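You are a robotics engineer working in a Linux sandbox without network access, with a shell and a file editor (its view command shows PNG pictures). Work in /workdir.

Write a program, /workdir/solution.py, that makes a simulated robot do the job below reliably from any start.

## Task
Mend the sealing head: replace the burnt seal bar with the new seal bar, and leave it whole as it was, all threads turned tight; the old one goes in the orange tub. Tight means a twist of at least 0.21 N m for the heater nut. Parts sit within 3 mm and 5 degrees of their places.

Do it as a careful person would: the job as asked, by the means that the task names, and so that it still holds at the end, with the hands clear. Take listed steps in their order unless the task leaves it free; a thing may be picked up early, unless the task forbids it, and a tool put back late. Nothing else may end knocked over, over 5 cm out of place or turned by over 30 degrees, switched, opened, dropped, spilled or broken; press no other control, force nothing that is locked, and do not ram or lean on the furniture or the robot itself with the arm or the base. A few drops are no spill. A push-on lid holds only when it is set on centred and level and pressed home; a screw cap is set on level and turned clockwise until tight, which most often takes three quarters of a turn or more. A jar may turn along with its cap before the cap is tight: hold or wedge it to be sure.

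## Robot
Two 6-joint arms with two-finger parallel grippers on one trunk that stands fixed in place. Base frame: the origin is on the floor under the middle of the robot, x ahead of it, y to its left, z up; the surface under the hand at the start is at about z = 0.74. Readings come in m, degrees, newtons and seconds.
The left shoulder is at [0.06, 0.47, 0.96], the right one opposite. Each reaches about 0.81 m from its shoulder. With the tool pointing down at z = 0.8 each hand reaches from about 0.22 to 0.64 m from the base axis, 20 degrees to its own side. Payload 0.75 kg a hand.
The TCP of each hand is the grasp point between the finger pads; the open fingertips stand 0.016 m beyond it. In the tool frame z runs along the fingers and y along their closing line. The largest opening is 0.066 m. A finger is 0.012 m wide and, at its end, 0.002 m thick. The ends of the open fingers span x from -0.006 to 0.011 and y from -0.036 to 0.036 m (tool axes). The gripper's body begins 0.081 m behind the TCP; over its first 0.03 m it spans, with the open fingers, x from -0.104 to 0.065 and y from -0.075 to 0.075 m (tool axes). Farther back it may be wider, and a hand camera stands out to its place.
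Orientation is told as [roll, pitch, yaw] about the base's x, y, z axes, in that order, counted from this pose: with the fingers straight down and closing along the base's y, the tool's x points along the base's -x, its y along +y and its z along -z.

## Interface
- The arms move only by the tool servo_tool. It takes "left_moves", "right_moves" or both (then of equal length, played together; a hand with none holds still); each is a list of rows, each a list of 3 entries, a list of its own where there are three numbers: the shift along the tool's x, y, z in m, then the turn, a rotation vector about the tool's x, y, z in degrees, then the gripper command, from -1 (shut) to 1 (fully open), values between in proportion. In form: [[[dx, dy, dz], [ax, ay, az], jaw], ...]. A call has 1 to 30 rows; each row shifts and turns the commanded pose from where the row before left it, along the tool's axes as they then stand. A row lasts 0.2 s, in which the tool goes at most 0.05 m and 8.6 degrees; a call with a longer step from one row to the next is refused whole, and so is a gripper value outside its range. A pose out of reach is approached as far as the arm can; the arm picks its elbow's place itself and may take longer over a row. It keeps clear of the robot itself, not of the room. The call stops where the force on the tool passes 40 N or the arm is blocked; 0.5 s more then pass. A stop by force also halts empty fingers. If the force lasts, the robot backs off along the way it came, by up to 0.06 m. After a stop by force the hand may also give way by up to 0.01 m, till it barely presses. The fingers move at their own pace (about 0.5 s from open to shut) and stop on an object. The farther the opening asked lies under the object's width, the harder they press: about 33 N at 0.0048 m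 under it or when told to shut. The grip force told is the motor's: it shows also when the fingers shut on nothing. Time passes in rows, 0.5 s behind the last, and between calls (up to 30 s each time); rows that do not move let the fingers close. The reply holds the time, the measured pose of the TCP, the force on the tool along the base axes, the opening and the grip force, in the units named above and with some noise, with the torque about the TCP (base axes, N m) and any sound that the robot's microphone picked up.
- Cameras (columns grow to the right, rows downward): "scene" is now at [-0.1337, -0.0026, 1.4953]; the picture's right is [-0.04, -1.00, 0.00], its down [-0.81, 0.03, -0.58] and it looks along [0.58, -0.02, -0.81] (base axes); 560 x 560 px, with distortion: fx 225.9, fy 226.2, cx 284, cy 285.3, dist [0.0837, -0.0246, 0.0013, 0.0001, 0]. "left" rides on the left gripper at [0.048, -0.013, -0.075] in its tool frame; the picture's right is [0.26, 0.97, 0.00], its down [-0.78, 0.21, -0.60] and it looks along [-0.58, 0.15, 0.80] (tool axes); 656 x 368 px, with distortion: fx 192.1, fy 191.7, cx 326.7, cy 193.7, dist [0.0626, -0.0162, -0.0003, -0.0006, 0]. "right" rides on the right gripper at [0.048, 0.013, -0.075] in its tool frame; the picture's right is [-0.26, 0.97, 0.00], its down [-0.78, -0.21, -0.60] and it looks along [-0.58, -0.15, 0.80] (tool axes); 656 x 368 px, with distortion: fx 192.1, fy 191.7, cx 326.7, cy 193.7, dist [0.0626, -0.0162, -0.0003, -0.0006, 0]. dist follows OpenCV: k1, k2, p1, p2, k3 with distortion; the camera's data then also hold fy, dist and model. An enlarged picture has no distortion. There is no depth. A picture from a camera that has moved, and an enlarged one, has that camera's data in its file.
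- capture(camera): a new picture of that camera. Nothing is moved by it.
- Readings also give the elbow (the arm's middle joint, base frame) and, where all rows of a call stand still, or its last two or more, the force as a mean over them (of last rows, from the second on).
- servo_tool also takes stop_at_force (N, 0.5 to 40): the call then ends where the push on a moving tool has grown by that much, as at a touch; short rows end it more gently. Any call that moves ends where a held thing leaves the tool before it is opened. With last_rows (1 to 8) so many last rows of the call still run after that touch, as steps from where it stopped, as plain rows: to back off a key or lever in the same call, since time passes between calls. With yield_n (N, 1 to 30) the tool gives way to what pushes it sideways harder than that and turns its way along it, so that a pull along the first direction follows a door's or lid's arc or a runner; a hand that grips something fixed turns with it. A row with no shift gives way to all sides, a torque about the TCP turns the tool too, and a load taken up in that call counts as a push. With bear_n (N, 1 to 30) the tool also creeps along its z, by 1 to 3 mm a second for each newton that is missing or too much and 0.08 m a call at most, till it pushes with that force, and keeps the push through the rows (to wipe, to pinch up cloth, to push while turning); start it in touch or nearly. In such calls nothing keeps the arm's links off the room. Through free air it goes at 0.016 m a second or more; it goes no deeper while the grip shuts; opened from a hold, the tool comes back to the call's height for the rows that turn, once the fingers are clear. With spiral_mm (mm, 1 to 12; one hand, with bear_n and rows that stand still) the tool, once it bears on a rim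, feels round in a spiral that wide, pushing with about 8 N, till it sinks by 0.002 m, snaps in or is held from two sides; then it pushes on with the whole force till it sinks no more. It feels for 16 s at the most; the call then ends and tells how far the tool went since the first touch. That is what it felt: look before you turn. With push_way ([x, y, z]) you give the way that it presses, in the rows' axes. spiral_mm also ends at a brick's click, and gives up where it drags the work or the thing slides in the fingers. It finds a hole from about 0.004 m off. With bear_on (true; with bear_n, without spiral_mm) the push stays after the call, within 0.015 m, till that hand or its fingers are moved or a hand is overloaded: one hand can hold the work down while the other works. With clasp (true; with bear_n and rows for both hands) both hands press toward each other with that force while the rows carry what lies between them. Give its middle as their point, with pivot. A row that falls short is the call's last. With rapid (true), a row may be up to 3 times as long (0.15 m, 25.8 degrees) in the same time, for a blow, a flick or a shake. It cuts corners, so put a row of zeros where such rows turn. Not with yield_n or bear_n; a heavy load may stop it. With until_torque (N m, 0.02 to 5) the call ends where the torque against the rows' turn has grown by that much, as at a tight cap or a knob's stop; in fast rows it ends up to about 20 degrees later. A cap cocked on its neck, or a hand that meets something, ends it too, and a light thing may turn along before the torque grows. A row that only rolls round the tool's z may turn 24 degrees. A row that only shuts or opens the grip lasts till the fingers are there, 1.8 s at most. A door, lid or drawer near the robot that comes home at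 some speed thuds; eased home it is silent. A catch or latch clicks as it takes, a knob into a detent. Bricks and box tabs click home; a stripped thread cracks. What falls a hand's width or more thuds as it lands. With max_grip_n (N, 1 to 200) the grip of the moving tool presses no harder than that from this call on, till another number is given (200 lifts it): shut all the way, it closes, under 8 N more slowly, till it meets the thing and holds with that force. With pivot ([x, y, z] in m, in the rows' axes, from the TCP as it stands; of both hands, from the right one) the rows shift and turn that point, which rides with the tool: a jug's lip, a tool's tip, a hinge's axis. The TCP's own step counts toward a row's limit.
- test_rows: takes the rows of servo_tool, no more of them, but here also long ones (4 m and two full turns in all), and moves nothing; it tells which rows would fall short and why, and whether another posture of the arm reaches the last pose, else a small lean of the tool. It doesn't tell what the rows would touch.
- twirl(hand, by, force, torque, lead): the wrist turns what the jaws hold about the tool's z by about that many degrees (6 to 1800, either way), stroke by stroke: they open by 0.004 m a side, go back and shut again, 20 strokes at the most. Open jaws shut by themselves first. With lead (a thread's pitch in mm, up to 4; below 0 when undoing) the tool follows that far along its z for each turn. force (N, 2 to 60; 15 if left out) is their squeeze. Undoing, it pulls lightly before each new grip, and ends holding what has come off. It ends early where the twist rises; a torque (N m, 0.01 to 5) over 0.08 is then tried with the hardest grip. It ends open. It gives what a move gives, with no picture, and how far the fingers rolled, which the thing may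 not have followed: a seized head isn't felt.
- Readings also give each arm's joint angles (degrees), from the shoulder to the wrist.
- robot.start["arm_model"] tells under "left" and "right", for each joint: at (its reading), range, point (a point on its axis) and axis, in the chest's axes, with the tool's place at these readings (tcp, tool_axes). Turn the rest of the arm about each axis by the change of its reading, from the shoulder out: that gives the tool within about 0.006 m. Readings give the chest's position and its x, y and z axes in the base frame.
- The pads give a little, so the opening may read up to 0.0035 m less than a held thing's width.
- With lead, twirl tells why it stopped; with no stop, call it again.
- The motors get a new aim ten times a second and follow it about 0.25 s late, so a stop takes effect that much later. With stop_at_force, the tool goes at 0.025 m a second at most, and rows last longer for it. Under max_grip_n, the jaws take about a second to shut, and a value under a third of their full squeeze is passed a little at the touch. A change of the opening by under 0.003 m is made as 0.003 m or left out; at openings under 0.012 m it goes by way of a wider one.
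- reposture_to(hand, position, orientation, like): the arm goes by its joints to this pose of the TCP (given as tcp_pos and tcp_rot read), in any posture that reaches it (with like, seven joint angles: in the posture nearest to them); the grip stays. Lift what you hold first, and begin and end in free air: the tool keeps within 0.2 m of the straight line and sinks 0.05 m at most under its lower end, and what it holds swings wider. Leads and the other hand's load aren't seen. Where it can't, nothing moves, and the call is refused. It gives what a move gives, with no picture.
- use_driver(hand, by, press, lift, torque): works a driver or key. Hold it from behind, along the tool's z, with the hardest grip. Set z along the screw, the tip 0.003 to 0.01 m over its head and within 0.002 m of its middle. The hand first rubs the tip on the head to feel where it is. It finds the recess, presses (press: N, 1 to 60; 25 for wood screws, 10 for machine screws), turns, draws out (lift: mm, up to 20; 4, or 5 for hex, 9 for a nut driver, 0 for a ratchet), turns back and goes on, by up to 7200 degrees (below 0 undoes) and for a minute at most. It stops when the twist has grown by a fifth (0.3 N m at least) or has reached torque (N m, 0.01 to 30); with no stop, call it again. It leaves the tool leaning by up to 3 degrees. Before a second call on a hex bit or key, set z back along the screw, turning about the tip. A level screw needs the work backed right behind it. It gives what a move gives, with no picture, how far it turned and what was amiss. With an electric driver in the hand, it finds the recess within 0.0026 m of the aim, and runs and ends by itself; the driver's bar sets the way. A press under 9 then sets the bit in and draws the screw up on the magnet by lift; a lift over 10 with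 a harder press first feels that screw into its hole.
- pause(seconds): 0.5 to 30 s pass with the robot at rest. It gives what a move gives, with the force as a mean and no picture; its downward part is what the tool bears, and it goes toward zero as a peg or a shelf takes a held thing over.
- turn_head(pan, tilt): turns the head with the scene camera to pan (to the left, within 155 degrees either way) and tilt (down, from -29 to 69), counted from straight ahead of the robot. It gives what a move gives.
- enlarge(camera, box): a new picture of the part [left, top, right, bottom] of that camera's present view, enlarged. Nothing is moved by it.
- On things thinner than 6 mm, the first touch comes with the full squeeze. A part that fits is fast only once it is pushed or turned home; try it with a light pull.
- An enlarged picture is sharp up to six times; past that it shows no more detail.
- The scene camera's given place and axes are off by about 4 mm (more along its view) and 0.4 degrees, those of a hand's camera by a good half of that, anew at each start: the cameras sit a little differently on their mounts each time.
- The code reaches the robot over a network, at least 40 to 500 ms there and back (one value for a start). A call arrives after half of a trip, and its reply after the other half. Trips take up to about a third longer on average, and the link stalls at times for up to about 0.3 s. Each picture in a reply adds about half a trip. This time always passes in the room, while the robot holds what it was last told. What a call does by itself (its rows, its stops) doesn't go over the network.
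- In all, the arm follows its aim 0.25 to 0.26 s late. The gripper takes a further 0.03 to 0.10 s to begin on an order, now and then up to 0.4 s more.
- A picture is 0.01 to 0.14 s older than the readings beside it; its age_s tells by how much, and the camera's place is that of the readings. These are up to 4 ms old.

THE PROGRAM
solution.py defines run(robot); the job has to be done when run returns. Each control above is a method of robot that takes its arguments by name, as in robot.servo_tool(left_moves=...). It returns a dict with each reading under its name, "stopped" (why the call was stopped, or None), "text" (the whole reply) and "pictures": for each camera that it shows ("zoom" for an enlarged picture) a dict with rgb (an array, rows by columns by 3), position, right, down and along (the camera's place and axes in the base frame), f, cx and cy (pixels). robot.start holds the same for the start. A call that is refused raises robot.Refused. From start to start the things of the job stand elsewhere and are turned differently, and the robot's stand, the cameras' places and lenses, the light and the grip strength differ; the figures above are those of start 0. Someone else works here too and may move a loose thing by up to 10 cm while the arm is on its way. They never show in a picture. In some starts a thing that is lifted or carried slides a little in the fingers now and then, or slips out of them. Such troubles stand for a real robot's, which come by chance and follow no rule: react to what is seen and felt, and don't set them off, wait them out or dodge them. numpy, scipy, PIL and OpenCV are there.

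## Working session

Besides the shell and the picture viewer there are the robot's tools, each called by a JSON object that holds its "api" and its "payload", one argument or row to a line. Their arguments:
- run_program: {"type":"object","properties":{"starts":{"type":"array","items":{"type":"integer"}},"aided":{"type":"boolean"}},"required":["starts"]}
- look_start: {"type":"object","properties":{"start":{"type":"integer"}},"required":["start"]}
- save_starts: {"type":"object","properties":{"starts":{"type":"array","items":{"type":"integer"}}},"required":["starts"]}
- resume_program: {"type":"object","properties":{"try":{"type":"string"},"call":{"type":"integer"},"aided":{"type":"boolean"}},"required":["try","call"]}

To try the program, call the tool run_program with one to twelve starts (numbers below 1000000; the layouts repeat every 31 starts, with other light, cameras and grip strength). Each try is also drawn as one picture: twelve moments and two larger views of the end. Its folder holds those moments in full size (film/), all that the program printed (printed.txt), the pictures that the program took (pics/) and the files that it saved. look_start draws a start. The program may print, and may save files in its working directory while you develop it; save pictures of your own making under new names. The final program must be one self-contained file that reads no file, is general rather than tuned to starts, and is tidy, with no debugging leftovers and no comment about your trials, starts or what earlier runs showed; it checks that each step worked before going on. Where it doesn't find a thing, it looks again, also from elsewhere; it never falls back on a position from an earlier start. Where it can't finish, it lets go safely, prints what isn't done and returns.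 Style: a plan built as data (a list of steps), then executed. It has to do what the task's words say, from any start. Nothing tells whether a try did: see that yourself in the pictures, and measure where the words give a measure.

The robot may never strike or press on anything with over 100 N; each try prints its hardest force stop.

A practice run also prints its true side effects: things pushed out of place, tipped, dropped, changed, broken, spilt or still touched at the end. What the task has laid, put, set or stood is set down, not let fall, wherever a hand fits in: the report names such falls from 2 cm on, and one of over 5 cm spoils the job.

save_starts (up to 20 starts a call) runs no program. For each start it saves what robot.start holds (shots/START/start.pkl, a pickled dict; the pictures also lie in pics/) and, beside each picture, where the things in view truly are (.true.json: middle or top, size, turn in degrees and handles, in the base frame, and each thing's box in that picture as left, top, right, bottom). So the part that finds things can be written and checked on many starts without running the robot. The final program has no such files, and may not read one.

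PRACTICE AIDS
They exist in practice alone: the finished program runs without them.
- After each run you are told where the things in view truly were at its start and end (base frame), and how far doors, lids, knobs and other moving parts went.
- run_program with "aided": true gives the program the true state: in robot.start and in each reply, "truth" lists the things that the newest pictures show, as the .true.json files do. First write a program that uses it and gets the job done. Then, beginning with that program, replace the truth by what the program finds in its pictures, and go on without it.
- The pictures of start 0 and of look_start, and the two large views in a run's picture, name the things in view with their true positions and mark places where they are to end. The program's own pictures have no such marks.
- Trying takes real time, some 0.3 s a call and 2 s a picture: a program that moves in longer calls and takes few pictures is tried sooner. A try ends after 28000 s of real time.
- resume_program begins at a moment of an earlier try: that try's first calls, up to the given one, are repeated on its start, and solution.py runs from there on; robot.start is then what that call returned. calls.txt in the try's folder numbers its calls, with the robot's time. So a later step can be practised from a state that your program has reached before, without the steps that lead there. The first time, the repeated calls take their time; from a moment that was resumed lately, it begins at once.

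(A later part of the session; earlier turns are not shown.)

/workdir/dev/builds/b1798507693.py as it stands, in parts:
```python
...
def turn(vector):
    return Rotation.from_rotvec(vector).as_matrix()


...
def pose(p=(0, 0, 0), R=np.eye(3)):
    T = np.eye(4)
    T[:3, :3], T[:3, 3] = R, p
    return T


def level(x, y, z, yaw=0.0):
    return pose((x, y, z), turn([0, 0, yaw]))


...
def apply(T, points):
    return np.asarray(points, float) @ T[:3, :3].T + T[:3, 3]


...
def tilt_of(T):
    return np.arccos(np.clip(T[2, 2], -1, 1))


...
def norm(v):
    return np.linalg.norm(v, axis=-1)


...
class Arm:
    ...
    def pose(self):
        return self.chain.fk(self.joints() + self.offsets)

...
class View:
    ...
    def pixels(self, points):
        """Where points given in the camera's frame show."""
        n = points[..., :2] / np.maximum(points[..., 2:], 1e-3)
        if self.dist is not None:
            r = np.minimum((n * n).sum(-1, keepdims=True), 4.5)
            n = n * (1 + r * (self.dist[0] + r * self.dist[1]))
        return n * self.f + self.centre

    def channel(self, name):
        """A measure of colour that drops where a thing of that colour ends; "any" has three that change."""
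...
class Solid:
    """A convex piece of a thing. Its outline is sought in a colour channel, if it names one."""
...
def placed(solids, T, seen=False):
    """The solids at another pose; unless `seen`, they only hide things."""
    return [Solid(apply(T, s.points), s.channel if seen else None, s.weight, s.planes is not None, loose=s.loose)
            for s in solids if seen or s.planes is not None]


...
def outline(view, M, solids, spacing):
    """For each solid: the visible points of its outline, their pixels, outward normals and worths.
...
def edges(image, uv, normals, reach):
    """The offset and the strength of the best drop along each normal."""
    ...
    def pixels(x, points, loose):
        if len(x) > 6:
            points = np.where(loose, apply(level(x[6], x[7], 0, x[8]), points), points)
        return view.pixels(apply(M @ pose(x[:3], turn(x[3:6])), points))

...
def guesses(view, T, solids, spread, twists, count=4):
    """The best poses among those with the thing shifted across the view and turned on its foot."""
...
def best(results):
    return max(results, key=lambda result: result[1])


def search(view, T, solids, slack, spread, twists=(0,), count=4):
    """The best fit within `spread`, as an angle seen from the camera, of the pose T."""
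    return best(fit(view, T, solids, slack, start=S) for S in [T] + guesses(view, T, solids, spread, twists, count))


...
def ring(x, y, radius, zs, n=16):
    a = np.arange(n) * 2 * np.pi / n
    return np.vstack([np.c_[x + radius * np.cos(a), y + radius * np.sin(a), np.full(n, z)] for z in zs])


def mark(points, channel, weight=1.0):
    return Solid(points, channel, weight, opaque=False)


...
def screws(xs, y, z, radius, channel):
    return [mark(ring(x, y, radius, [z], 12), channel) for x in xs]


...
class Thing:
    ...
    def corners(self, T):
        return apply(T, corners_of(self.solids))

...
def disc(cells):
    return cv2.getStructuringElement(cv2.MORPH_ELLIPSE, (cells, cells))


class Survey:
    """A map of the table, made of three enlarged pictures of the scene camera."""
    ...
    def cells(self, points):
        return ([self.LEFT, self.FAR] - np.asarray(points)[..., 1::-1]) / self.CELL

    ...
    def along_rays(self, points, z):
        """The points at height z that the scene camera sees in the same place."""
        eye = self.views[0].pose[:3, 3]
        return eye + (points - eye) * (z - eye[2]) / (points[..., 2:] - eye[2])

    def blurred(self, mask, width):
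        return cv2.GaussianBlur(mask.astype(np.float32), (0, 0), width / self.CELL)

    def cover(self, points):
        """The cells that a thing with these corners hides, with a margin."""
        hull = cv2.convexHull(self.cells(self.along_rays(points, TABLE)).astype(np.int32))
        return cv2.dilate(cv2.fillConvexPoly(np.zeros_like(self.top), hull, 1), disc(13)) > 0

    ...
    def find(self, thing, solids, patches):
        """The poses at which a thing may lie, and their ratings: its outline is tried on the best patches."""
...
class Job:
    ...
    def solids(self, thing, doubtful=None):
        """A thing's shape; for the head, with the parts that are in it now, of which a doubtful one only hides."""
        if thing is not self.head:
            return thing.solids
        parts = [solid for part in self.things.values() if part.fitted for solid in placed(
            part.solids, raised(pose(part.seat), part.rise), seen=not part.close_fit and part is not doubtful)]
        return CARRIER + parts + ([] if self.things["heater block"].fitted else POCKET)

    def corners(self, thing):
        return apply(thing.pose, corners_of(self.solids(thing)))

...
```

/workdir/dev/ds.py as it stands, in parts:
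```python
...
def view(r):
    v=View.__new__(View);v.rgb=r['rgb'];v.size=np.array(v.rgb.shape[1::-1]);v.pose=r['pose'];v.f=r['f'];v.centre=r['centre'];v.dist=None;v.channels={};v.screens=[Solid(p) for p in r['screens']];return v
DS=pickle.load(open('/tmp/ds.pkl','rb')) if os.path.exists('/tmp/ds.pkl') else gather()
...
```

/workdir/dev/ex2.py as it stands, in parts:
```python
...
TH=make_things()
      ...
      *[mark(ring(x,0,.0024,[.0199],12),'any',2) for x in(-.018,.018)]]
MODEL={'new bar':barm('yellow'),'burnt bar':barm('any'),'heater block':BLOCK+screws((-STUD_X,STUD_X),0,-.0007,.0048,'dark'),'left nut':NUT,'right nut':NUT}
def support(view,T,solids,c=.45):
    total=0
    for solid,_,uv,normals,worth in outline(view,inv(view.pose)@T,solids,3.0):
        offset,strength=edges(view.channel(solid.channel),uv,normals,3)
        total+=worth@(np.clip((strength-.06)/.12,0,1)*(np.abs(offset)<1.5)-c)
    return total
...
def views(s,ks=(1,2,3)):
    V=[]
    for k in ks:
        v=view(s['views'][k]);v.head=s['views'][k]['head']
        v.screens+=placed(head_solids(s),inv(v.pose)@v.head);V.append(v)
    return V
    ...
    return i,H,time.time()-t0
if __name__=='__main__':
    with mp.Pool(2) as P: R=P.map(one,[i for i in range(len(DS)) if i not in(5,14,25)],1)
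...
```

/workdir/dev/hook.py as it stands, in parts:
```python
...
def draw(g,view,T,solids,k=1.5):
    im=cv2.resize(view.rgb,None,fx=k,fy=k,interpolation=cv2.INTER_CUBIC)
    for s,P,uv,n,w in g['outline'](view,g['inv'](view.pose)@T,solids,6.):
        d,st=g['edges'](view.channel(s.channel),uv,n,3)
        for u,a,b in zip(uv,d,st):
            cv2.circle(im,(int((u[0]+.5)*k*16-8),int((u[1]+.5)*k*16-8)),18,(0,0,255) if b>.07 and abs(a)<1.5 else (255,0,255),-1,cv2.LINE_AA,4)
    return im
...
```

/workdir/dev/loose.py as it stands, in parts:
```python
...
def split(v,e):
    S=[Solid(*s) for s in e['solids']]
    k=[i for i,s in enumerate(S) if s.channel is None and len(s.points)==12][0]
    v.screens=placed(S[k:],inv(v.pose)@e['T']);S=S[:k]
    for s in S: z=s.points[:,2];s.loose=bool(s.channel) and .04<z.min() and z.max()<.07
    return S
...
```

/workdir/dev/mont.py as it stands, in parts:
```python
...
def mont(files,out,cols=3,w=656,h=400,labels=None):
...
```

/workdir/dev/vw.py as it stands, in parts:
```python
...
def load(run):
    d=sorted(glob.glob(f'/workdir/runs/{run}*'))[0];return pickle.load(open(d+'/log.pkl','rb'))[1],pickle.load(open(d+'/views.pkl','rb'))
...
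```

View /workdir/dev/a.png

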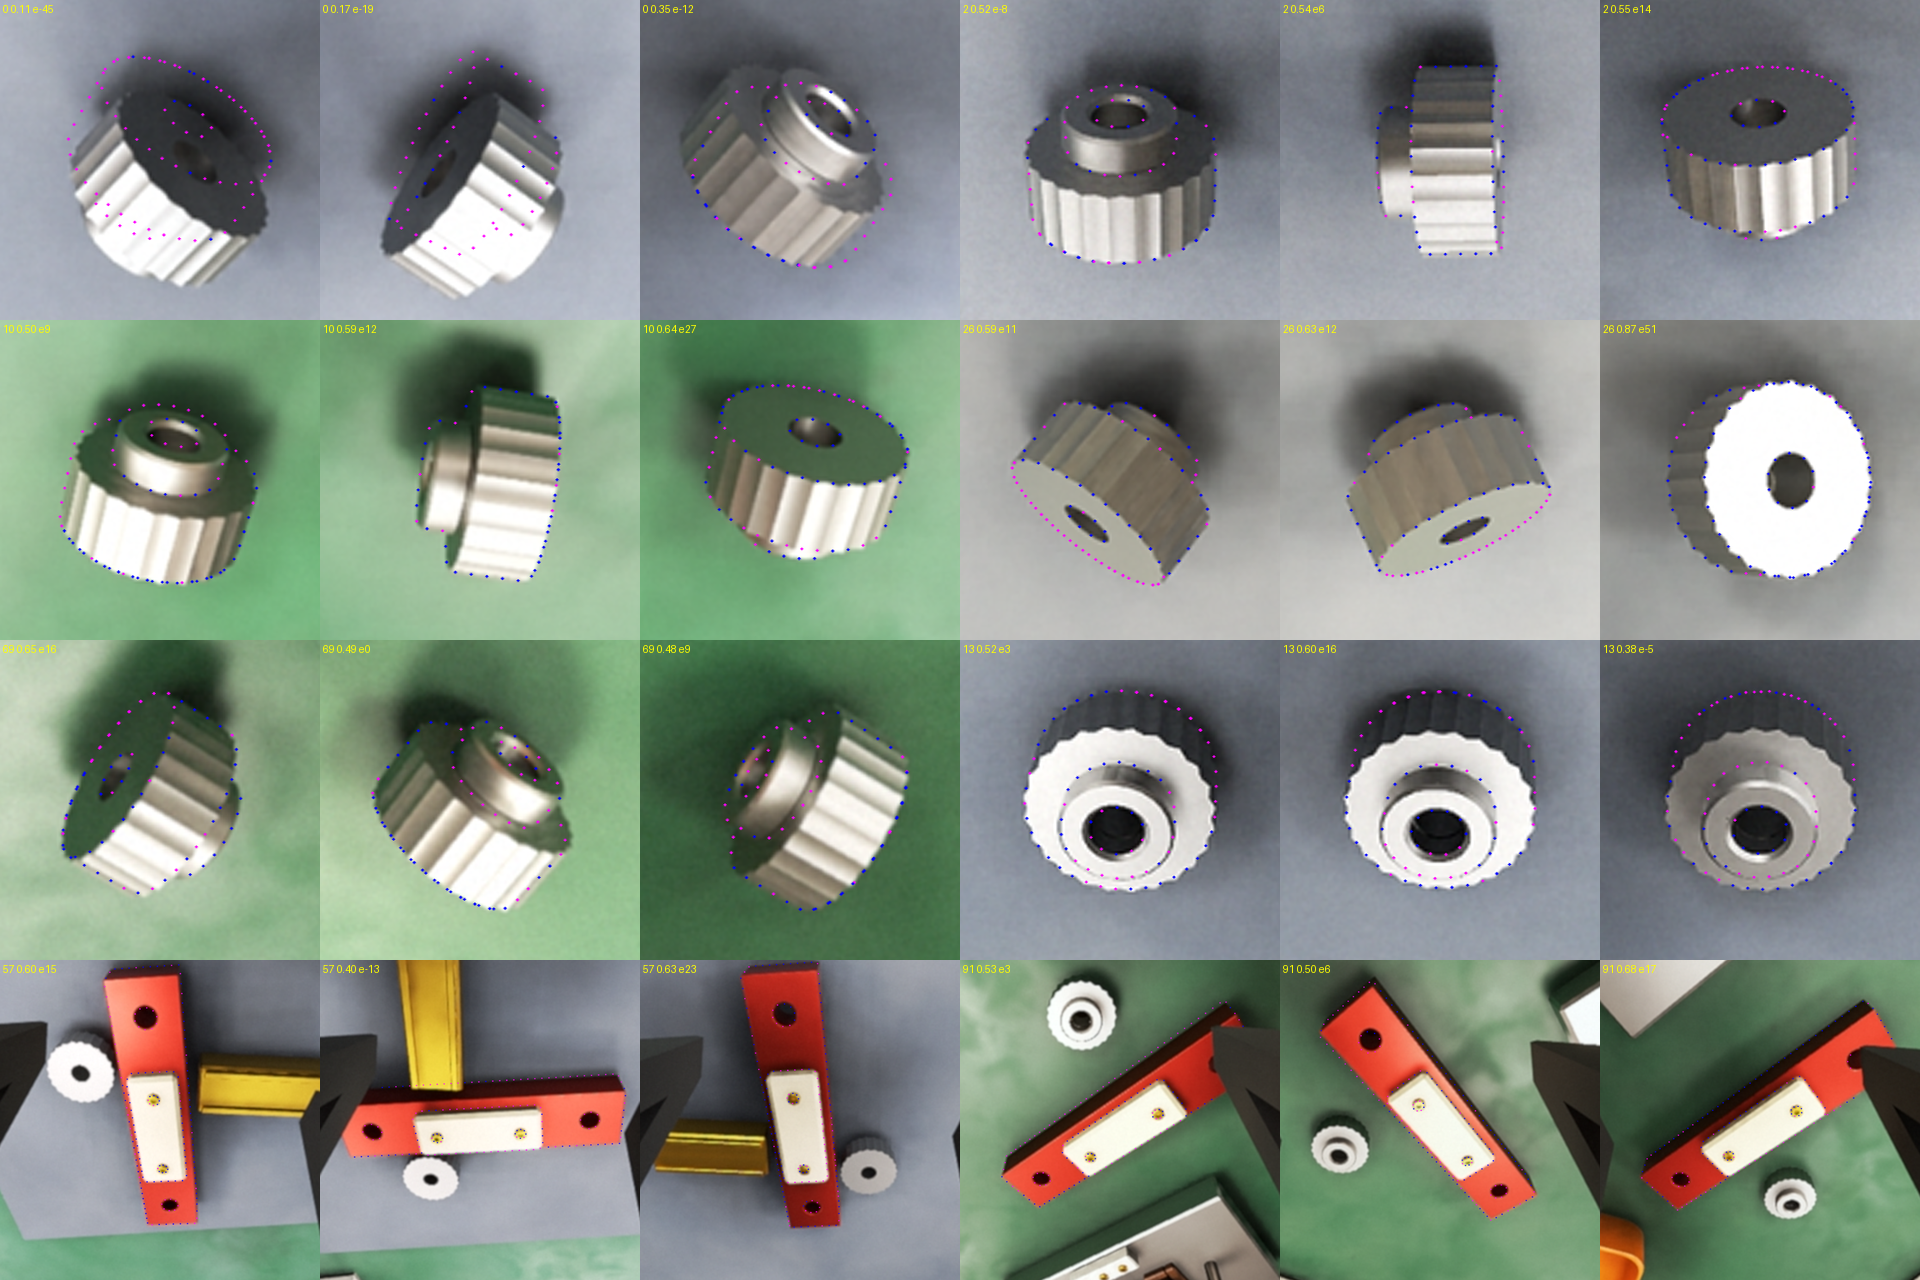

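```bash
cd /workdir/dev; cat > ex3.py <<'E'
from ex2 import *
def faces(half_x,half_y,zs,w=.5):
    return [mark(box(half_x,(-half_y,half_y),(z,z)),"any",w) for z in zs]
NUT2=[Solid(ring(0,0,0.0149,[0.006,0.018],24),"any",0.4),Solid(ring(0,0,0.0087,[0,0.006]),"any",.5),
      *[mark(ring(0,0,r,[z],24),"any",w) for r,z,w in((.0149,.018,1),(.0149,.006,1),(.0042,.018,2),(.0045,0,2))]]
def barm(ch):
    return [Solid(box(0.0296,(-0.0118,0.0118),(.003,0.0197),0.0006),ch,.7),
      *[Solid(box(.0285,ys,(0,.003)),'any',.5) for ys in((-.0105,-.008),(.008,.0105))],
      *faces(.0293,.0115,(.0033,.0196),.7),*[mark(ring(x,0,.0024,[.0199],12),'any',2) for x in(-.018,.018)]]
BLOCK2=[Solid(box(0.07,(-0.0147,0.0147),(0,0.0184)),"red",.5),*faces(.07,.0147,(0,.0184)),
    Solid(box(0.0305,(-0.0114,0.0114),(0.018,0.0265),0.001),"any",1),*screws((-0.02,0.02),0,0.0269,0.0026,"yellow"),
    *[m for z in(0,.0184) for m in screws((-STUD_X,STUD_X),0,z,0.0048,"any")]]
MODEL={'new bar':barm('any'),'burnt bar':barm('any'),'heater block':BLOCK2,'left nut':NUT2,'right nut':NUT2}
def spots(s):
    rng=np.random.default_rng(int(s['id'].replace(':','')));c=np.array(s['t']['centre'])+s['views'][1]['delta']+np.r_[rng.normal(0,.004,2),0]
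    eye=s['after'][1]['pose'][:3,3];near=norm(c[:2]-s['head'][:2,3])<.13
    return [eye+(c-eye)*(z-eye[2])/(c[2]-eye[2]) for z in TABLE+np.array((.015,.038,.07) if near else (.015,))],near
def hyps(v,th,S,sp,near):
    R=[]
    for face in (0,45,90,135,180) if near else (0,45,90,180) if th.thread else (0,90,180):
        lean=pose(R=turn([face*DEG,0,0]))@pose((0,0,-th.height/2));so=placed(S,lean,True)
        tw=np.arange(0,360/(th.repeats if face%180==0 else 1),15 if th.thread else 10)*DEG
        for p in sp:
            for G in guesses(v,pose(p),so,WIDE,tw,3):
                T,sc=fit(v,G,so,[.015]*3+[(12 if near else 4)*DEG]*2+[15*DEG]);R.append((T@lean,support(v,T,so,.3)))
    return sorted(R,key=lambda r:-r[1])
def raw(view,T,solids):
    out=[]
    for k,(solid,_,uv,normals,worth) in enumerate(outline(view,inv(view.pose)@T,solids,3.0)):
        offset,strength=edges(view.channel(solid.channel),uv,normals,3)
        _,cross=edges(view.channel(solid.channel),uv+offset[:,None]*normals,normals[:,::-1]*[1,-1],3)
        out.append(np.c_[np.full(len(uv),solids.index(solid)),worth,offset,strength,cross])
    return np.vstack(out+[np.zeros((0,5))])
def one(i):
    s=DS[i];th=TH[s['name']];S=MODEL[th.name];V=views(s);sp,near=spots(s);t0=time.time()
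    H=[hyps(v,th,S,sp,near) for v in V];mid=pose((0,0,th.height/2));SM=placed(S,inv(mid),True);X=[]
    for k,h in enumerate(H):
        kept=[]
        for T,e in h:
            T=T@mid
            if len(kept)<6 and not any(norm(T[:3,3]-K[:3,3])<.012 and T[:3,2]@K[:3,2]>.94 and (th.thread or abs(T[:3,0]@K[:3,0])>.97) for K in kept): kept.append(T)
        for T in kept:
            P=[]
            for j,v in enumerate(V):
                P.append(T if j==k else search(v,T,SM,[.006]*3+[5*DEG]*3,.08,count=2)[0])
            X.append(dict(k=k,P=P,raw=[raw(v,T,SM) for v,T in zip(V,P)]))
    return i,X,time.time()-t0
IDS=[i for i in range(len(DS)) if i not in(5,14,25)]
if __name__=='__main__':
    with mp.Pool(2) as P: R=P.map(one,IDS,1)
    pickle.dump(R,open('/tmp/ex3.pkl','wb'))
E
cat > sc3.py <<'E'
from ex3 import *
R=pickle.load(open('/tmp/ex3.pkl','rb'))
def score(r,c=.3,lo=.06,span=.12,tol=1.5,cr=0):
    k,w,o,s,x=r.T
    return w@(np.clip((s-cr*x-lo)/span,0,1)*(np.abs(o)<tol)-c)
def good(i,x):
    s=DS[i];c=np.array(s['t']['centre'])+s['views'][1]['delta'];T=x['P'][x['k']]
    return abs(tilt_of(T)/DEG-s['t']['tilt'])<20 and np.median([norm(T[:3,3]-c) for T in x['P']])<.016
def ev(verbose=False,**kw):
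    bad=[];M=[]
    for i,X,dt in R:
        sc=[sum(score(r,**kw) for r in x['raw']) for x in X];j=int(np.argmax(sc));T=X[j]['P'][X[j]['k']]
        alt=max([-99]+[e for e,x in zip(sc,X) if x['P'][x['k']][:3,2]@T[:3,2]<.8]);ok=good(i,X[j])
        if not ok: bad.append(i)
        if verbose and (not ok or sc[j]-alt<verbose): print(i,DS[i]['name'],DS[i]['t']['tilt'],'z%.0f'%((DS[i]['t']['centre'][2]-.74)*1000),'OK' if ok else 'X','t%.0f e%.0f alt %.0f'%(tilt_of(T)/DEG,sc[j],alt),'true',['%.0f'%e for e,x in zip(sc,X) if good(i,x)],'%.0fs'%dt)
        M.append(sc[j]-alt if ok else -1)
    print(kw,len(bad),bad,np.percentile(M,[10,25,50]).round())
if __name__=='__main__':
    ev(20)
    for c in(.2,.3,.4):
        for lo,span in((.06,.12),(.03,.08),(.05,.25)):
            for cr in(0,.5): ev(c=c,lo=lo,span=span,cr=cr)
E
(time python3 ex3.py; python3 sc3.py) 2>&1
```

```text
Still running in the background as job /tmp/bash_jobs.1000/e4639130d3b6 (pid 10255).
```

```bash
cat /tmp/bash_jobs.1000/e4639130d3b6/stdout
```

```text
real	12m12.727s
user	22m3.303s
sys	0m20.817s
34 heater block 97 z37 X t94 e-12 alt -33 true ['-12', '-33', '-33', '-13'] 47s
38 burnt bar 90 z12 OK t90 e80 alt 62 true ['40', '-83', '62', '-54', '80', '40', '-70'] 10s
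42 new bar 90 z20 X t179 e28 alt 24 true ['11', '-62', '0', '24'] 9s
59 burnt bar 99 z37 X t45 e2 alt 2 true [] 44s
67 new bar 90 z20 OK t88 e71 alt 71 true ['59', '71', '71'] 12s
68 new bar 180 z18 X t0 e71 alt 65 true ['52', '27', '65'] 12s
77 new bar 90 z20 X t179 e36 alt 18 true ['-21', '-45', '18'] 12s
78 new bar 90 z20 OK t90 e64 alt 61 true ['61', '-77', '44', '64'] 12s
81 new bar 90 z20 X t179 e15 alt -0 true [] 11s
83 new bar 90 z20 OK t91 e93 alt 78 true ['93', '-54', '-85', '-78', '78'] 12s
97 new bar 180 z10 OK t180 e104 alt 84 true ['72', '104', '103'] 9s
{} 6 [34, 42, 59, 68, 77, 81] [19. 49. 72.]
{'c': 0.2, 'lo': 0.06, 'span': 0.12, 'cr': 0} 4 [59, 68, 77, 81] [18. 49. 79.]
{'c': 0.2, 'lo': 0.06, 'span': 0.12, 'cr': 0.5} 6 [34, 42, 59, 68, 77, 81] [16. 50. 79.]
{'c': 0.2, 'lo': 0.03, 'span': 0.08, 'cr': 0} 4 [59, 68, 77, 81] [16. 49. 81.]
{'c': 0.2, 'lo': 0.03, 'span': 0.08, 'cr': 0.5} 4 [59, 68, 77, 81] [16. 50. 82.]
{'c': 0.2, 'lo': 0.05, 'span': 0.25, 'cr': 0} 5 [42, 59, 68, 77, 81] [14. 41. 70.]
{'c': 0.2, 'lo': 0.05, 'span': 0.25, 'cr': 0.5} 6 [34, 42, 59, 68, 77, 81] [13. 41. 72.]
{'c': 0.3, 'lo': 0.06, 'span': 0.12, 'cr': 0} 6 [34, 42, 59, 68, 77, 81] [19. 49. 72.]
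{'c': 0.3, 'lo': 0.06, 'span': 0.12, 'cr': 0.5} 6 [34, 42, 59, 68, 77, 81] [19. 48. 72.]
{'c': 0.3, 'lo': 0.03, 'span': 0.08, 'cr': 0} 5 [42, 59, 68, 77, 81] [20. 47. 74.]
{'c': 0.3, 'lo': 0.03, 'span': 0.08, 'cr': 0.5} 6 [34, 42, 59, 68, 77, 81] [18. 50. 73.]
{'c': 0.3, 'lo': 0.05, 'span': 0.25, 'cr': 0} 6 [34, 42, 59, 68, 77, 81] [15. 41. 62.]
{'c': 0.3, 'lo': 0.05, 'span': 0.25, 'cr': 0.5} 6 [34, 42, 59, 68, 77, 81] [14. 40. 60.]
{'c': 0.4, 'lo': 0.06, 'span': 0.12, 'cr': 0} 5 [34, 42, 59, 77, 81] [22. 41. 62.]
{'c': 0.4, 'lo': 0.06, 'span': 0.12, 'cr': 0.5} 5 [34, 42, 59, 77, 81] [19. 40. 60.]
{'c': 0.4, 'lo': 0.03, 'span': 0.08, 'cr': 0} 4 [42, 59, 77, 81] [22. 41. 63.]
{'c': 0.4, 'lo': 0.03, 'span': 0.08, 'cr': 0.5} 5 [34, 42, 59, 77, 81] [20. 41. 63.]
{'c': 0.4, 'lo': 0.05, 'span': 0.25, 'cr': 0} 5 [34, 42, 59, 77, 81] [ 9. 35. 54.]
{'c': 0.4, 'lo': 0.05, 'span': 0.25, 'cr': 0.5} 5 [34, 42, 59, 77, 81] [ 8. 32. 55.]
```

```bash
cd /workdir/dev; cat > exv.py <<'E'
from sc3 import *
def pic(v,T,S,th,z=2.5,r=None):
    im=draw(me,v,T,S,z);c=apply(inv(v.pose)@T,[0,0,0]);u=(v.pixels(c)*z).astype(int);r=int((r or th.length+.014)/c[2]*v.f[0]*z)
    return np.pad(im,((r+400,r+400),(r+400,r+400),(0,0)))[u[1]+400:u[1]+400+2*r,u[0]+400:u[0]+400+2*r]
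if __name__=='__main__':
    RR={i:X for i,X,dt in R};ims=[];L=[]
    for i in map(int,sys.argv[1:]):
        s=DS[i];th=TH[s['name']];S=placed(MODEL[th.name],pose((0,0,-th.height/2)),True);V=views(s);X=RR[i]
        sc=[sum(score(r) for r in x['raw']) for x in X];g=[(x,e) for x,e in zip(X,sc) if good(i,x)]
        for x in (X[np.argmax(sc)],best(g)[0] if g else X[0]):
            for v,T,r in zip(V,x['P'],x['raw']): ims.append(pic(v,T,S,th,3));L.append('%d t%.0f e%.0f'%(i,tilt_of(T)/DEG,score(r)))
    mont(ims,'a.png',6,320,320,L)
E
python3 exv.py 42 59 68 77 81
```

```text
(no output)
```

View /workdir/dev/a.png

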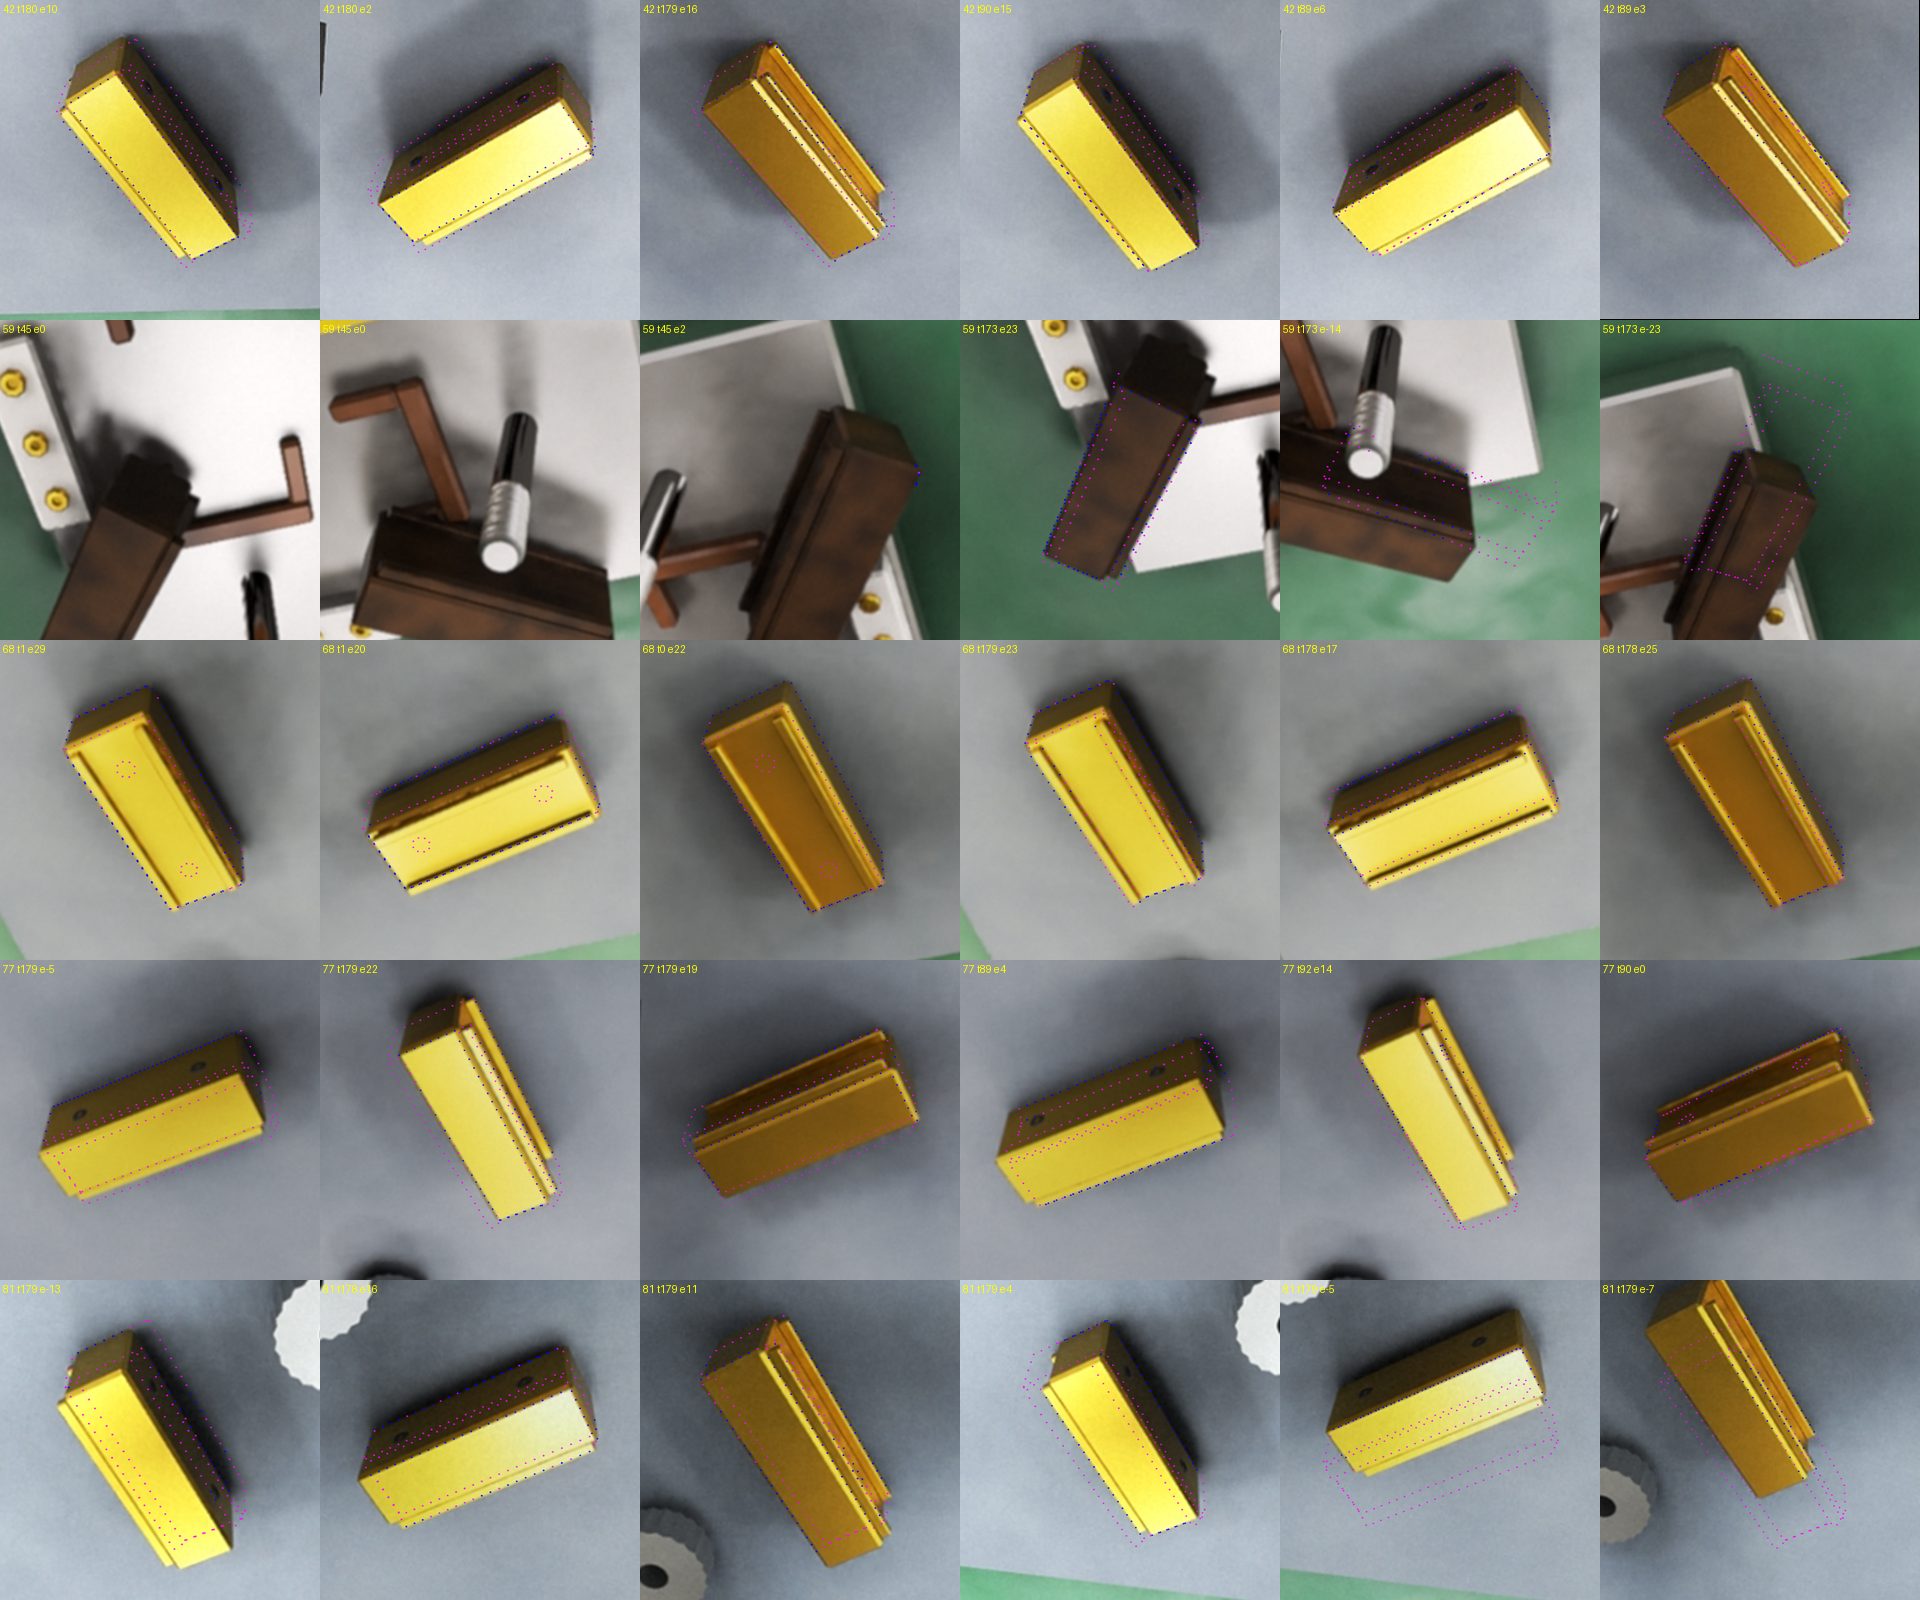

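```bash
cd /workdir/dev; cat > ex4.py <<'E'
from ex3 import *
def barm(ch,w):
    return [Solid(box(0.0296,(-0.0118,0.0118),(.003,0.0197),0.0006),ch,1),
      *[Solid(box(.0285,ys,(0,.003)),'any',.5*w) for ys in((-.0105,-.008),(.008,.0105))],
      *faces(.0293,.0115,(.0033,.0196),.6*w),*[mark(ring(x,0,.0024,[.0199],12),'any',3*w) for x in(-.018,.018)]]
MODEL.update({'new bar':barm('yellow',1),'burnt bar':barm('dark',.5)})
def support(view,T,solids):
    total=0
    for solid,_,uv,normals,worth in outline(view,inv(view.pose)@T,solids,3.0):
        offset,strength=edges(view.channel(solid.channel),uv,normals,3)
        total+=worth@(np.clip((strength-.04)/.1,0,1)*(np.abs(offset)<1.5)-.3)
    return total
def examine(V,th,S,sp,near,log=None):
    mid=pose((0,0,th.height/2));S=placed(S,inv(mid),True);tip=(12 if near else 4)*DEG
    def judge(T):
        fits=[search(v,T,S,[.006]*3+[5*DEG]*3,.08,count=2)[0] for v in V];sc=[support(v,F,S) for v,F in zip(V,fits)]
        if log is not None: log.append((fits,sc))
        return fits[np.argmax(sc)],sum(sc)
    rough=[]
    for v in V:
        R=[]
        for face in (0,45,90,135,180) if near else (0,45,90,180) if th.thread else (0,90,180):
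            lean=pose(R=turn([face*DEG,0,0]));so=placed(S,lean,True)
            tw=np.arange(0,360/(th.repeats if face%180==0 else 1),15 if th.thread else 10)*DEG
            for p in sp:
                for G in guesses(v,pose(p),so,WIDE,tw,3):
                    T=fit(v,G,so,[.015]*3+[tip,tip,15*DEG])[0];R.append((T@lean,support(v,T,so)))
        rough+=[T for T,_ in sorted(R,key=lambda r:-r[1])[:4]]
    r=best(map(judge,rough))
    return best([r]+[judge(r[0]@pose(R=turn([a*DEG,0,0]))) for a in(0,90,180,-90)])
def one(i):
    s=DS[i];th=TH[s['name']];V=views(s);sp,near=spots(s);t0=time.time();log=[]
    T,e=examine(V,th,MODEL[th.name],sp,near,log);c=np.array(s['t']['centre'])+s['views'][1]['delta']
    alt=max([-99]+[sum(sc) for F,sc in log if F[np.argmax(sc)][:3,2]@T[:3,2]<.8])
    print(i,s['name'],s['t']['tilt'],'z%.0f'%((c[2]-.74)*1000),'ok' if abs(tilt_of(T)/DEG-s['t']['tilt'])<15 else 'XXX','t%.0f d%.0f e%.0f alt %.0f'%(tilt_of(T)/DEG,norm(T[:3,3]-c)*1000,e,alt),'%.0fs'%(time.time()-t0),flush=True)
    return i,T,e,log
if __name__=='__main__':
    with mp.Pool(2) as P: R=P.map(one,[i for i in IDS if 'bar' in DS[i]['name']],1)
    pickle.dump(R,open('/tmp/ex4.pkl','wb'))
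E
(time python3 ex4.py) 2>&1 | sort -n
```

```text
real	3m46.331s
sys	0m4.873s
user	7m21.442s
28 new bar 0 z18 ok t2 d6 e263 alt 91 12s
29 new bar 90 z12 ok t90 d7 e87 alt 57 11s
30 new bar 90 z20 ok t91 d3 e108 alt 71 8s
37 burnt bar 136 z38 ok t137 d5 e108 alt 78 23s
38 burnt bar 90 z12 ok t90 d8 e100 alt 92 8s
39 new bar 172 z40 ok t173 d4 e114 alt 61 23s
40 new bar 11 z37 ok t9 d5 e187 alt 46 22s
42 new bar 90 z20 ok t93 d4 e66 alt 63 7s
43 new bar 0 z18 ok t1 d5 e266 alt 91 8s
44 new bar 0 z18 ok t2 d3 e245 alt 93 8s
46 new bar 0 z18 ok t1 d2 e265 alt 86 8s
47 new bar 0 z18 ok t2 d4 e240 alt 64 7s
48 new bar 0 z18 ok t2 d5 e267 alt 74 8s
50 new bar 0 z18 ok t2 d5 e258 alt 89 8s
51 new bar 90 z20 ok t91 d5 e98 alt 72 7s
52 new bar 180 z18 ok t177 d4 e134 alt 75 8s
59 burnt bar 99 z37 ok t92 d6 e30 alt 25 23s
60 burnt bar 90 z20 ok t90 d6 e115 alt 90 8s
61 new bar 180 z38 ok t176 d1 e95 alt 17 24s
62 new bar 90 z34 ok t88 d7 e78 alt 72 24s
63 new bar 90 z12 ok t90 d7 e113 alt 40 26s
64 new bar 90 z20 ok t90 d5 e128 alt 33 8s
66 new bar 90 z20 ok t91 d1 e127 alt 43 7s
67 new bar 90 z20 ok t91 d2 e92 alt 60 8s
68 new bar 180 z18 ok t178 d3 e102 alt 68 7s
76 new bar 0 z18 ok t1 d2 e241 alt 88 8s
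77 new bar 90 z20 ok t92 d2 e124 alt 59 7s
78 new bar 90 z20 ok t90 d3 e119 alt 52 8s
81 new bar 90 z20 ok t89 d34 e51 alt 51 7s
82 new bar 90 z20 ok t90 d5 e147 alt 61 8s
83 new bar 90 z20 ok t91 d8 e107 alt 66 7s
86 new bar 180 z18 ok t177 d2 e122 alt 64 8s
87 new bar 180 z18 ok t179 d2 e127 alt 93 7s
94 burnt bar 90 z12 ok t90 d4 e106 alt 89 8s
95 burnt bar 90 z20 ok t88 d3 e111 alt 98 8s
96 new bar 19 z35 ok t13 d4 e170 alt 31 24s
97 new bar 180 z10 ok t177 d6 e121 alt 74 8s
98 new bar 170 z37 ok t172 d1 e119 alt 52 23s
99 new bar 180 z18 ok t179 d4 e114 alt 55 8s
```

```bash
cd /workdir/dev; cat > ch1.py <<'E'
from ex2 import *
def charts():
    if os.path.exists('/tmp/charts.pkl'): return pickle.load(open('/tmp/charts.pkl','rb'))
    C=[]
    for s in DS:
        a,b=(Survey([view(r) for r in s[k]]) for k in('before','after'))
        C.append(dict(before=a.colour.astype(np.float16),colour=b.colour.astype(np.float16),ground=b.ground,top=b.top,green=b.green))
    pickle.dump(C,open('/tmp/charts.pkl','wb'));return C
C=charts();CH=Survey([view(r) for r in DS[0]['after']])
def chart(i):
    CH.views=[view(r) for r in DS[i]['after']];c=C[i];CH.colour=c['colour'].astype(np.float32);CH.ground=c['ground'];CH.top=c['top'];CH.green=c['green'];return CH
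def layer(i):
    s=DS[i];ch=chart(i);th=TH[s['name']];before=C[i]['before'].astype(np.float32)
    t0=s['t0'];T0=level(*(np.array(t0['centre'])-[0,0,th.height/2]),t0['yaw']*DEG);old=ch.cover(th.corners(T0))
    diff=norm(ch.colour-before)
    changed=np.where(old,.5,np.clip((diff-.08)/.15,0,1))*(ch.ground<ch.top)*(.6+.4*th.colour(*cv2.split(ch.colour)))
    changed=cv2.morphologyEx(changed.astype(np.float32),cv2.MORPH_OPEN,disc(3))
    return ch,th,changed
def peaks(ch,th,changed,n=5):
    p=ch.blurred(changed,.003+th.length*.4)*(1+th.length/.05);out=[]
    for _ in range(n):
        k=np.unravel_index(p.argmax(),p.shape);out.append((ch.points[k],p[k]));p[norm(ch.points-ch.points[k])<.025+.5*th.length]=0
    return out
if __name__=='__main__':
    ims=[];L=[]
    for i,s in enumerate(DS):
        ch,th,changed=layer(i);P=peaks(ch,th,changed);c=np.array(s['t']['centre']);d=[norm(ch.along_rays(p,c[2])-c) for p,_ in P]
        k=next((k for k in range(5) if d[k]<.025+.2*th.length),-1)
        if k or d[0]>.012 or P[0][1]<.4:
            print(i,s['name'],s['t']['tilt'],'z%.0f'%((c[2]-.74)*1000),'rank',k,'d%.0f'%(d[k]*1000),np.array([v for _,v in P]))
        if k not in(0,1):
            im=np.dstack([changed*255,np.clip(ch.colour[...,0]*200+120,0,255),ch.ground*80]).astype(np.uint8).copy()
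            cv2.circle(im,tuple(ch.cells(ch.along_rays(c,TABLE)).astype(int).tolist()),14,(255,255,255),1);ims.append(im);L.append(str(i))
    mont(ims,'a.png',3,560,290,L)
E
python3 ch1.py
```

```text
0 left nut 90 z23 rank 0 d20 [0.74 0.49 0.26 0.17 0.12]
2 left nut 90 z23 rank 0 d13 [0.73 0.46 0.29 0.2  0.2 ]
4 left nut 0 z17 rank 0 d15 [0.66 0.61 0.58 0.44 0.38]
5 left nut 0 z17 rank 2 d25 [0.66 0.28 0.07 0.05 0.04]
7 left nut 90 z23 rank 0 d16 [0.72 0.38 0.16 0.11 0.09]
8 left nut 0 z17 rank 0 d13 [0.68 0.44 0.25 0.19 0.11]
12 left nut 90 z15 rank 0 d12 [0.83 0.41 0.14 0.04 0.02]
13 left nut 180 z17 rank 0 d20 [0.6  0.39 0.27 0.26 0.16]
14 left nut 180 z9 rank -1 d407 [0.26 0.01 0.   0.   0.  ]
16 left nut 0 z17 rank 0 d16 [0.74 0.59 0.45 0.45 0.4 ]
18 left nut 0 z17 rank 0 d17 [0.75 0.53 0.28 0.12 0.09]
19 left nut 0 z17 rank 0 d16 [0.72 0.38 0.14 0.12 0.04]
25 left nut 0 z17 rank -1 d307 [0.76 0.61 0.5  0.4  0.21]
33 heater block 0 z35 rank 0 d24 [1.02 0.96 0.61 0.45 0.44]
34 heater block 97 z37 rank 0 d26 [0.69 0.61 0.3  0.25 0.24]
35 heater block 90 z15 rank 0 d16 [0.94 0.77 0.59 0.35 0.26]
36 heater block 180 z13 rank 0 d13 [1.42 0.96 0.93 0.46 0.46]
39 new bar 172 z40 rank 0 d18 [0.68 0.57 0.12 0.11 0.11]
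40 new bar 11 z37 rank 0 d15 [0.61 0.49 0.38 0.17 0.14]
41 left nut 180 z17 rank 4 d6 [0.68 0.44 0.41 0.28 0.19]
44 new bar 0 z18 rank 0 d13 [1.18 0.68 0.59 0.18 0.17]
47 new bar 0 z18 rank 0 d20 [1.24 0.62 0.38 0.3  0.26]
48 new bar 0 z18 rank 0 d21 [1.07 0.61 0.35 0.26 0.25]
49 left nut 0 z17 rank 0 d18 [0.7  0.48 0.47 0.44 0.29]
55 heater block 0 z13 rank 0 d14 [1.08 0.9  0.6  0.56 0.53]
56 heater block 90 z15 rank 1 d19 [0.71 0.61 0.26 0.25 0.2 ]
57 heater block 0 z21 rank 0 d38 [1.15 1.1  0.5  0.44 0.38]
58 heater block 3 z17 rank 1 d35 [1.13 1.04 0.55 0.54 0.5 ]
60 burnt bar 90 z20 rank 0 d17 [1.01 0.62 0.41 0.37 0.29]
65 left nut 180 z17 rank 0 d15 [0.66 0.41 0.31 0.2  0.18]
69 right nut 90 z15 rank 0 d21 [0.56 0.4  0.31 0.16 0.03]
70 right nut 0 z9 rank 0 d13 [0.9  0.02 0.02 0.02 0.01]
71 heater block 0 z35 rank 0 d38 [1.   0.93 0.69 0.52 0.48]
72 heater block 0 z13 rank 0 d16 [0.99 0.92 0.48 0.35 0.31]
73 heater block 0 z13 rank 0 d23 [0.85 0.74 0.37 0.37 0.21]
74 heater block 0 z13 rank 0 d38 [0.89 0.75 0.4  0.35 0.31]
81 new bar 90 z20 rank 0 d25 [1.42 0.52 0.46 0.44 0.42]
82 new bar 90 z20 rank 0 d16 [1.06 0.56 0.33 0.29 0.21]
83 new bar 90 z20 rank 0 d30 [0.69 0.58 0.15 0.14 0.13]
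84 right nut 90 z15 rank 1 d15 [0.6  0.53 0.43 0.28 0.24]
85 left nut 90 z23 rank 0 d15 [0.72 0.4  0.26 0.2  0.09]
91 heater block 0 z13 rank 0 d38 [0.64 0.54 0.24 0.21 0.2 ]
92 heater block 0 z13 rank 0 d21 [1.12 0.95 0.65 0.33 0.32]
93 heater block 0 z13 rank 1 d15 [0.92 0.64 0.3  0.29 0.24]
96 new bar 19 z35 rank 0 d25 [0.56 0.44 0.12 0.08 0.07]
```

View /workdir/dev/a.png

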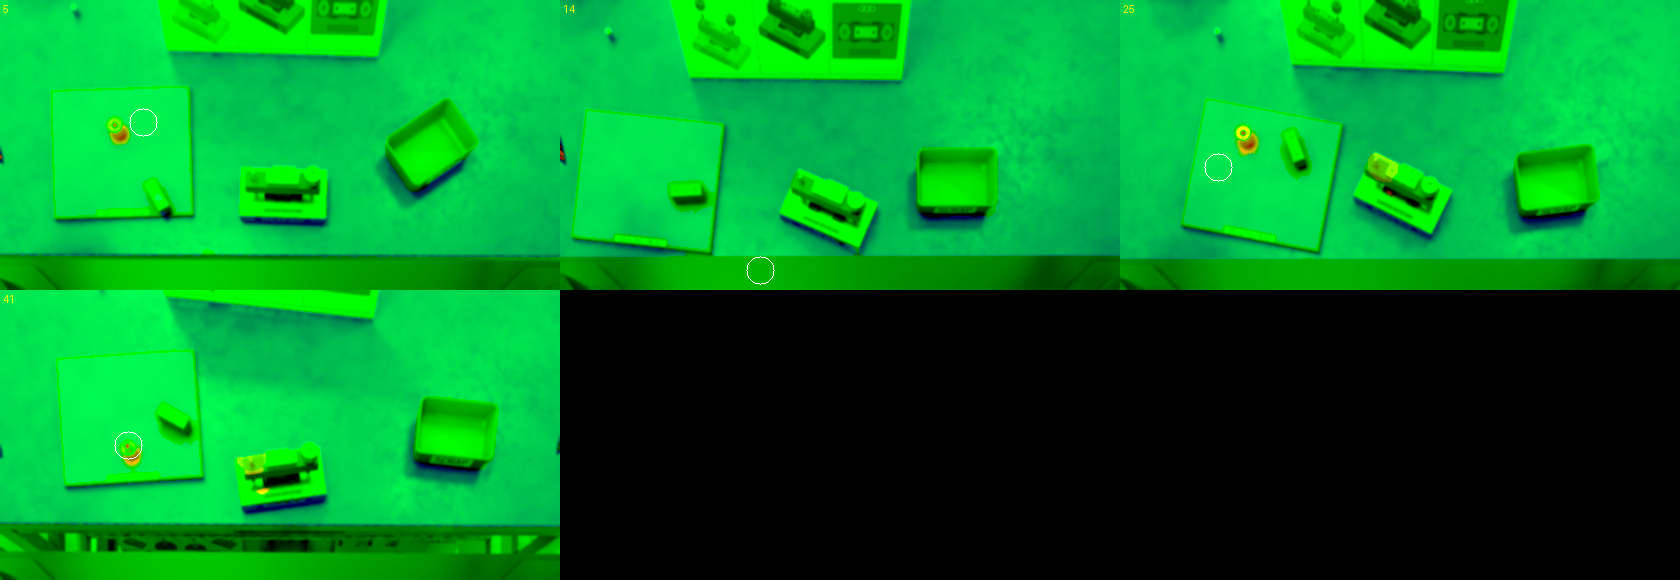

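```bash
cd /workdir/dev; cat > ch2.py <<'E'
from ch1 import *
def one(i):
    s=DS[i];ch=chart(i);th=TH[s['name']];before=C[i]['before'].astype(np.float32)
    t0=s['t0'];T0=level(*(np.array(t0['centre'])-[0,0,th.height/2]),t0['yaw']*DEG);old=ch.cover(th.corners(T0))
    before=np.where(old[...,None],np.inf,before)
    changed=(norm(ch.colour-before)>.12)&(ch.ground<ch.top)
    changed=cv2.morphologyEx(changed.astype(np.uint8),cv2.MORPH_OPEN,disc(3))
    p=ch.blurred(changed*(.5+.5*th.colour(*cv2.split(ch.colour))),th.patch)
    F=sorted(ch.find(th,th.solids,p),key=lambda r:-r[1]);c=np.array(s['t']['centre'])
    d=[norm(ch.along_rays(apply(T,[0,0,th.height/2]),c[2])-c) for T,_ in F]
    k=next((k for k in range(len(d)) if d[k]<.03),-1)
    if k or d[0]>.012: print(i,s['name'],s['t']['tilt'],'z%.0f'%((c[2]-.74)*1000),'rank',k,'d%.0f'%(d[k]*1000),np.array([v for _,v in F]),flush=True)
if __name__=='__main__':
    with mp.Pool(2) as P: P.map(one,[i for i in range(len(DS)) if i not in(5,14,25)],1)
E
time python3 ch2.py | sort -n
```

```text
0 left nut 90 z23 rank 0 d21 [0.83 0.68 0.67 0.51]
3 left nut 90 z37 rank 0 d14 [0.82 0.63]
7 left nut 90 z23 rank 0 d19 [0.81 0.79 0.61 0.43 0.42]
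26 left nut 46 z21 rank 0 d14 [0.82 0.67 0.66 0.54 0.5 ]
27 left nut 46 z21 rank 0 d19 [0.79 0.65 0.57 0.51 0.47 0.39]
34 heater block 97 z37 rank 0 d29 [0.73 0.54 0.17]
35 heater block 90 z15 rank 0 d16 [0.73 0.69 0.4 ]
36 heater block 180 z13 rank 0 d18 [0.87 0.81]
39 new bar 172 z40 rank 1 d8 [0.67 0.65 0.38]
40 new bar 11 z37 rank 1 d17 [0.68 0.55 0.5  0.33]
45 left nut 0 z17 rank 0 d16 [1.12 1.1  0.9  0.74 0.6  0.57]
46 new bar 0 z18 rank 0 d13 [1.22 0.92 0.77]
47 new bar 0 z18 rank 0 d13 [1.2  0.95 0.79]
48 new bar 0 z18 rank 0 d15 [1.24 0.95]
56 heater block 90 z15 rank 0 d24 [0.75 0.72 0.15]
61 new bar 180 z38 rank 0 d25 [0.96 0.48 0.45]
74 heater block 0 z13 rank 0 d12 [1.12 1.11]
80 left nut 0 z17 rank 0 d13 [1.12 1.01 0.76 0.69 0.59 0.45]
81 new bar 90 z20 rank 0 d26 [1.03 0.3 ]
82 new bar 90 z20 rank 0 d12 [0.98 0.4  0.37]
83 new bar 90 z20 rank 0 d16 [0.83 0.53 0.42 0.32]
84 right nut 90 z15 rank 1 d4 [0.69 0.66 0.6  0.49 0.41 0.4 ]
96 new bar 19 z35 rank -1 d32 [0.65 0.54]
real	0m26.371s
user	0m50.274s
sys	0m0.813s
```

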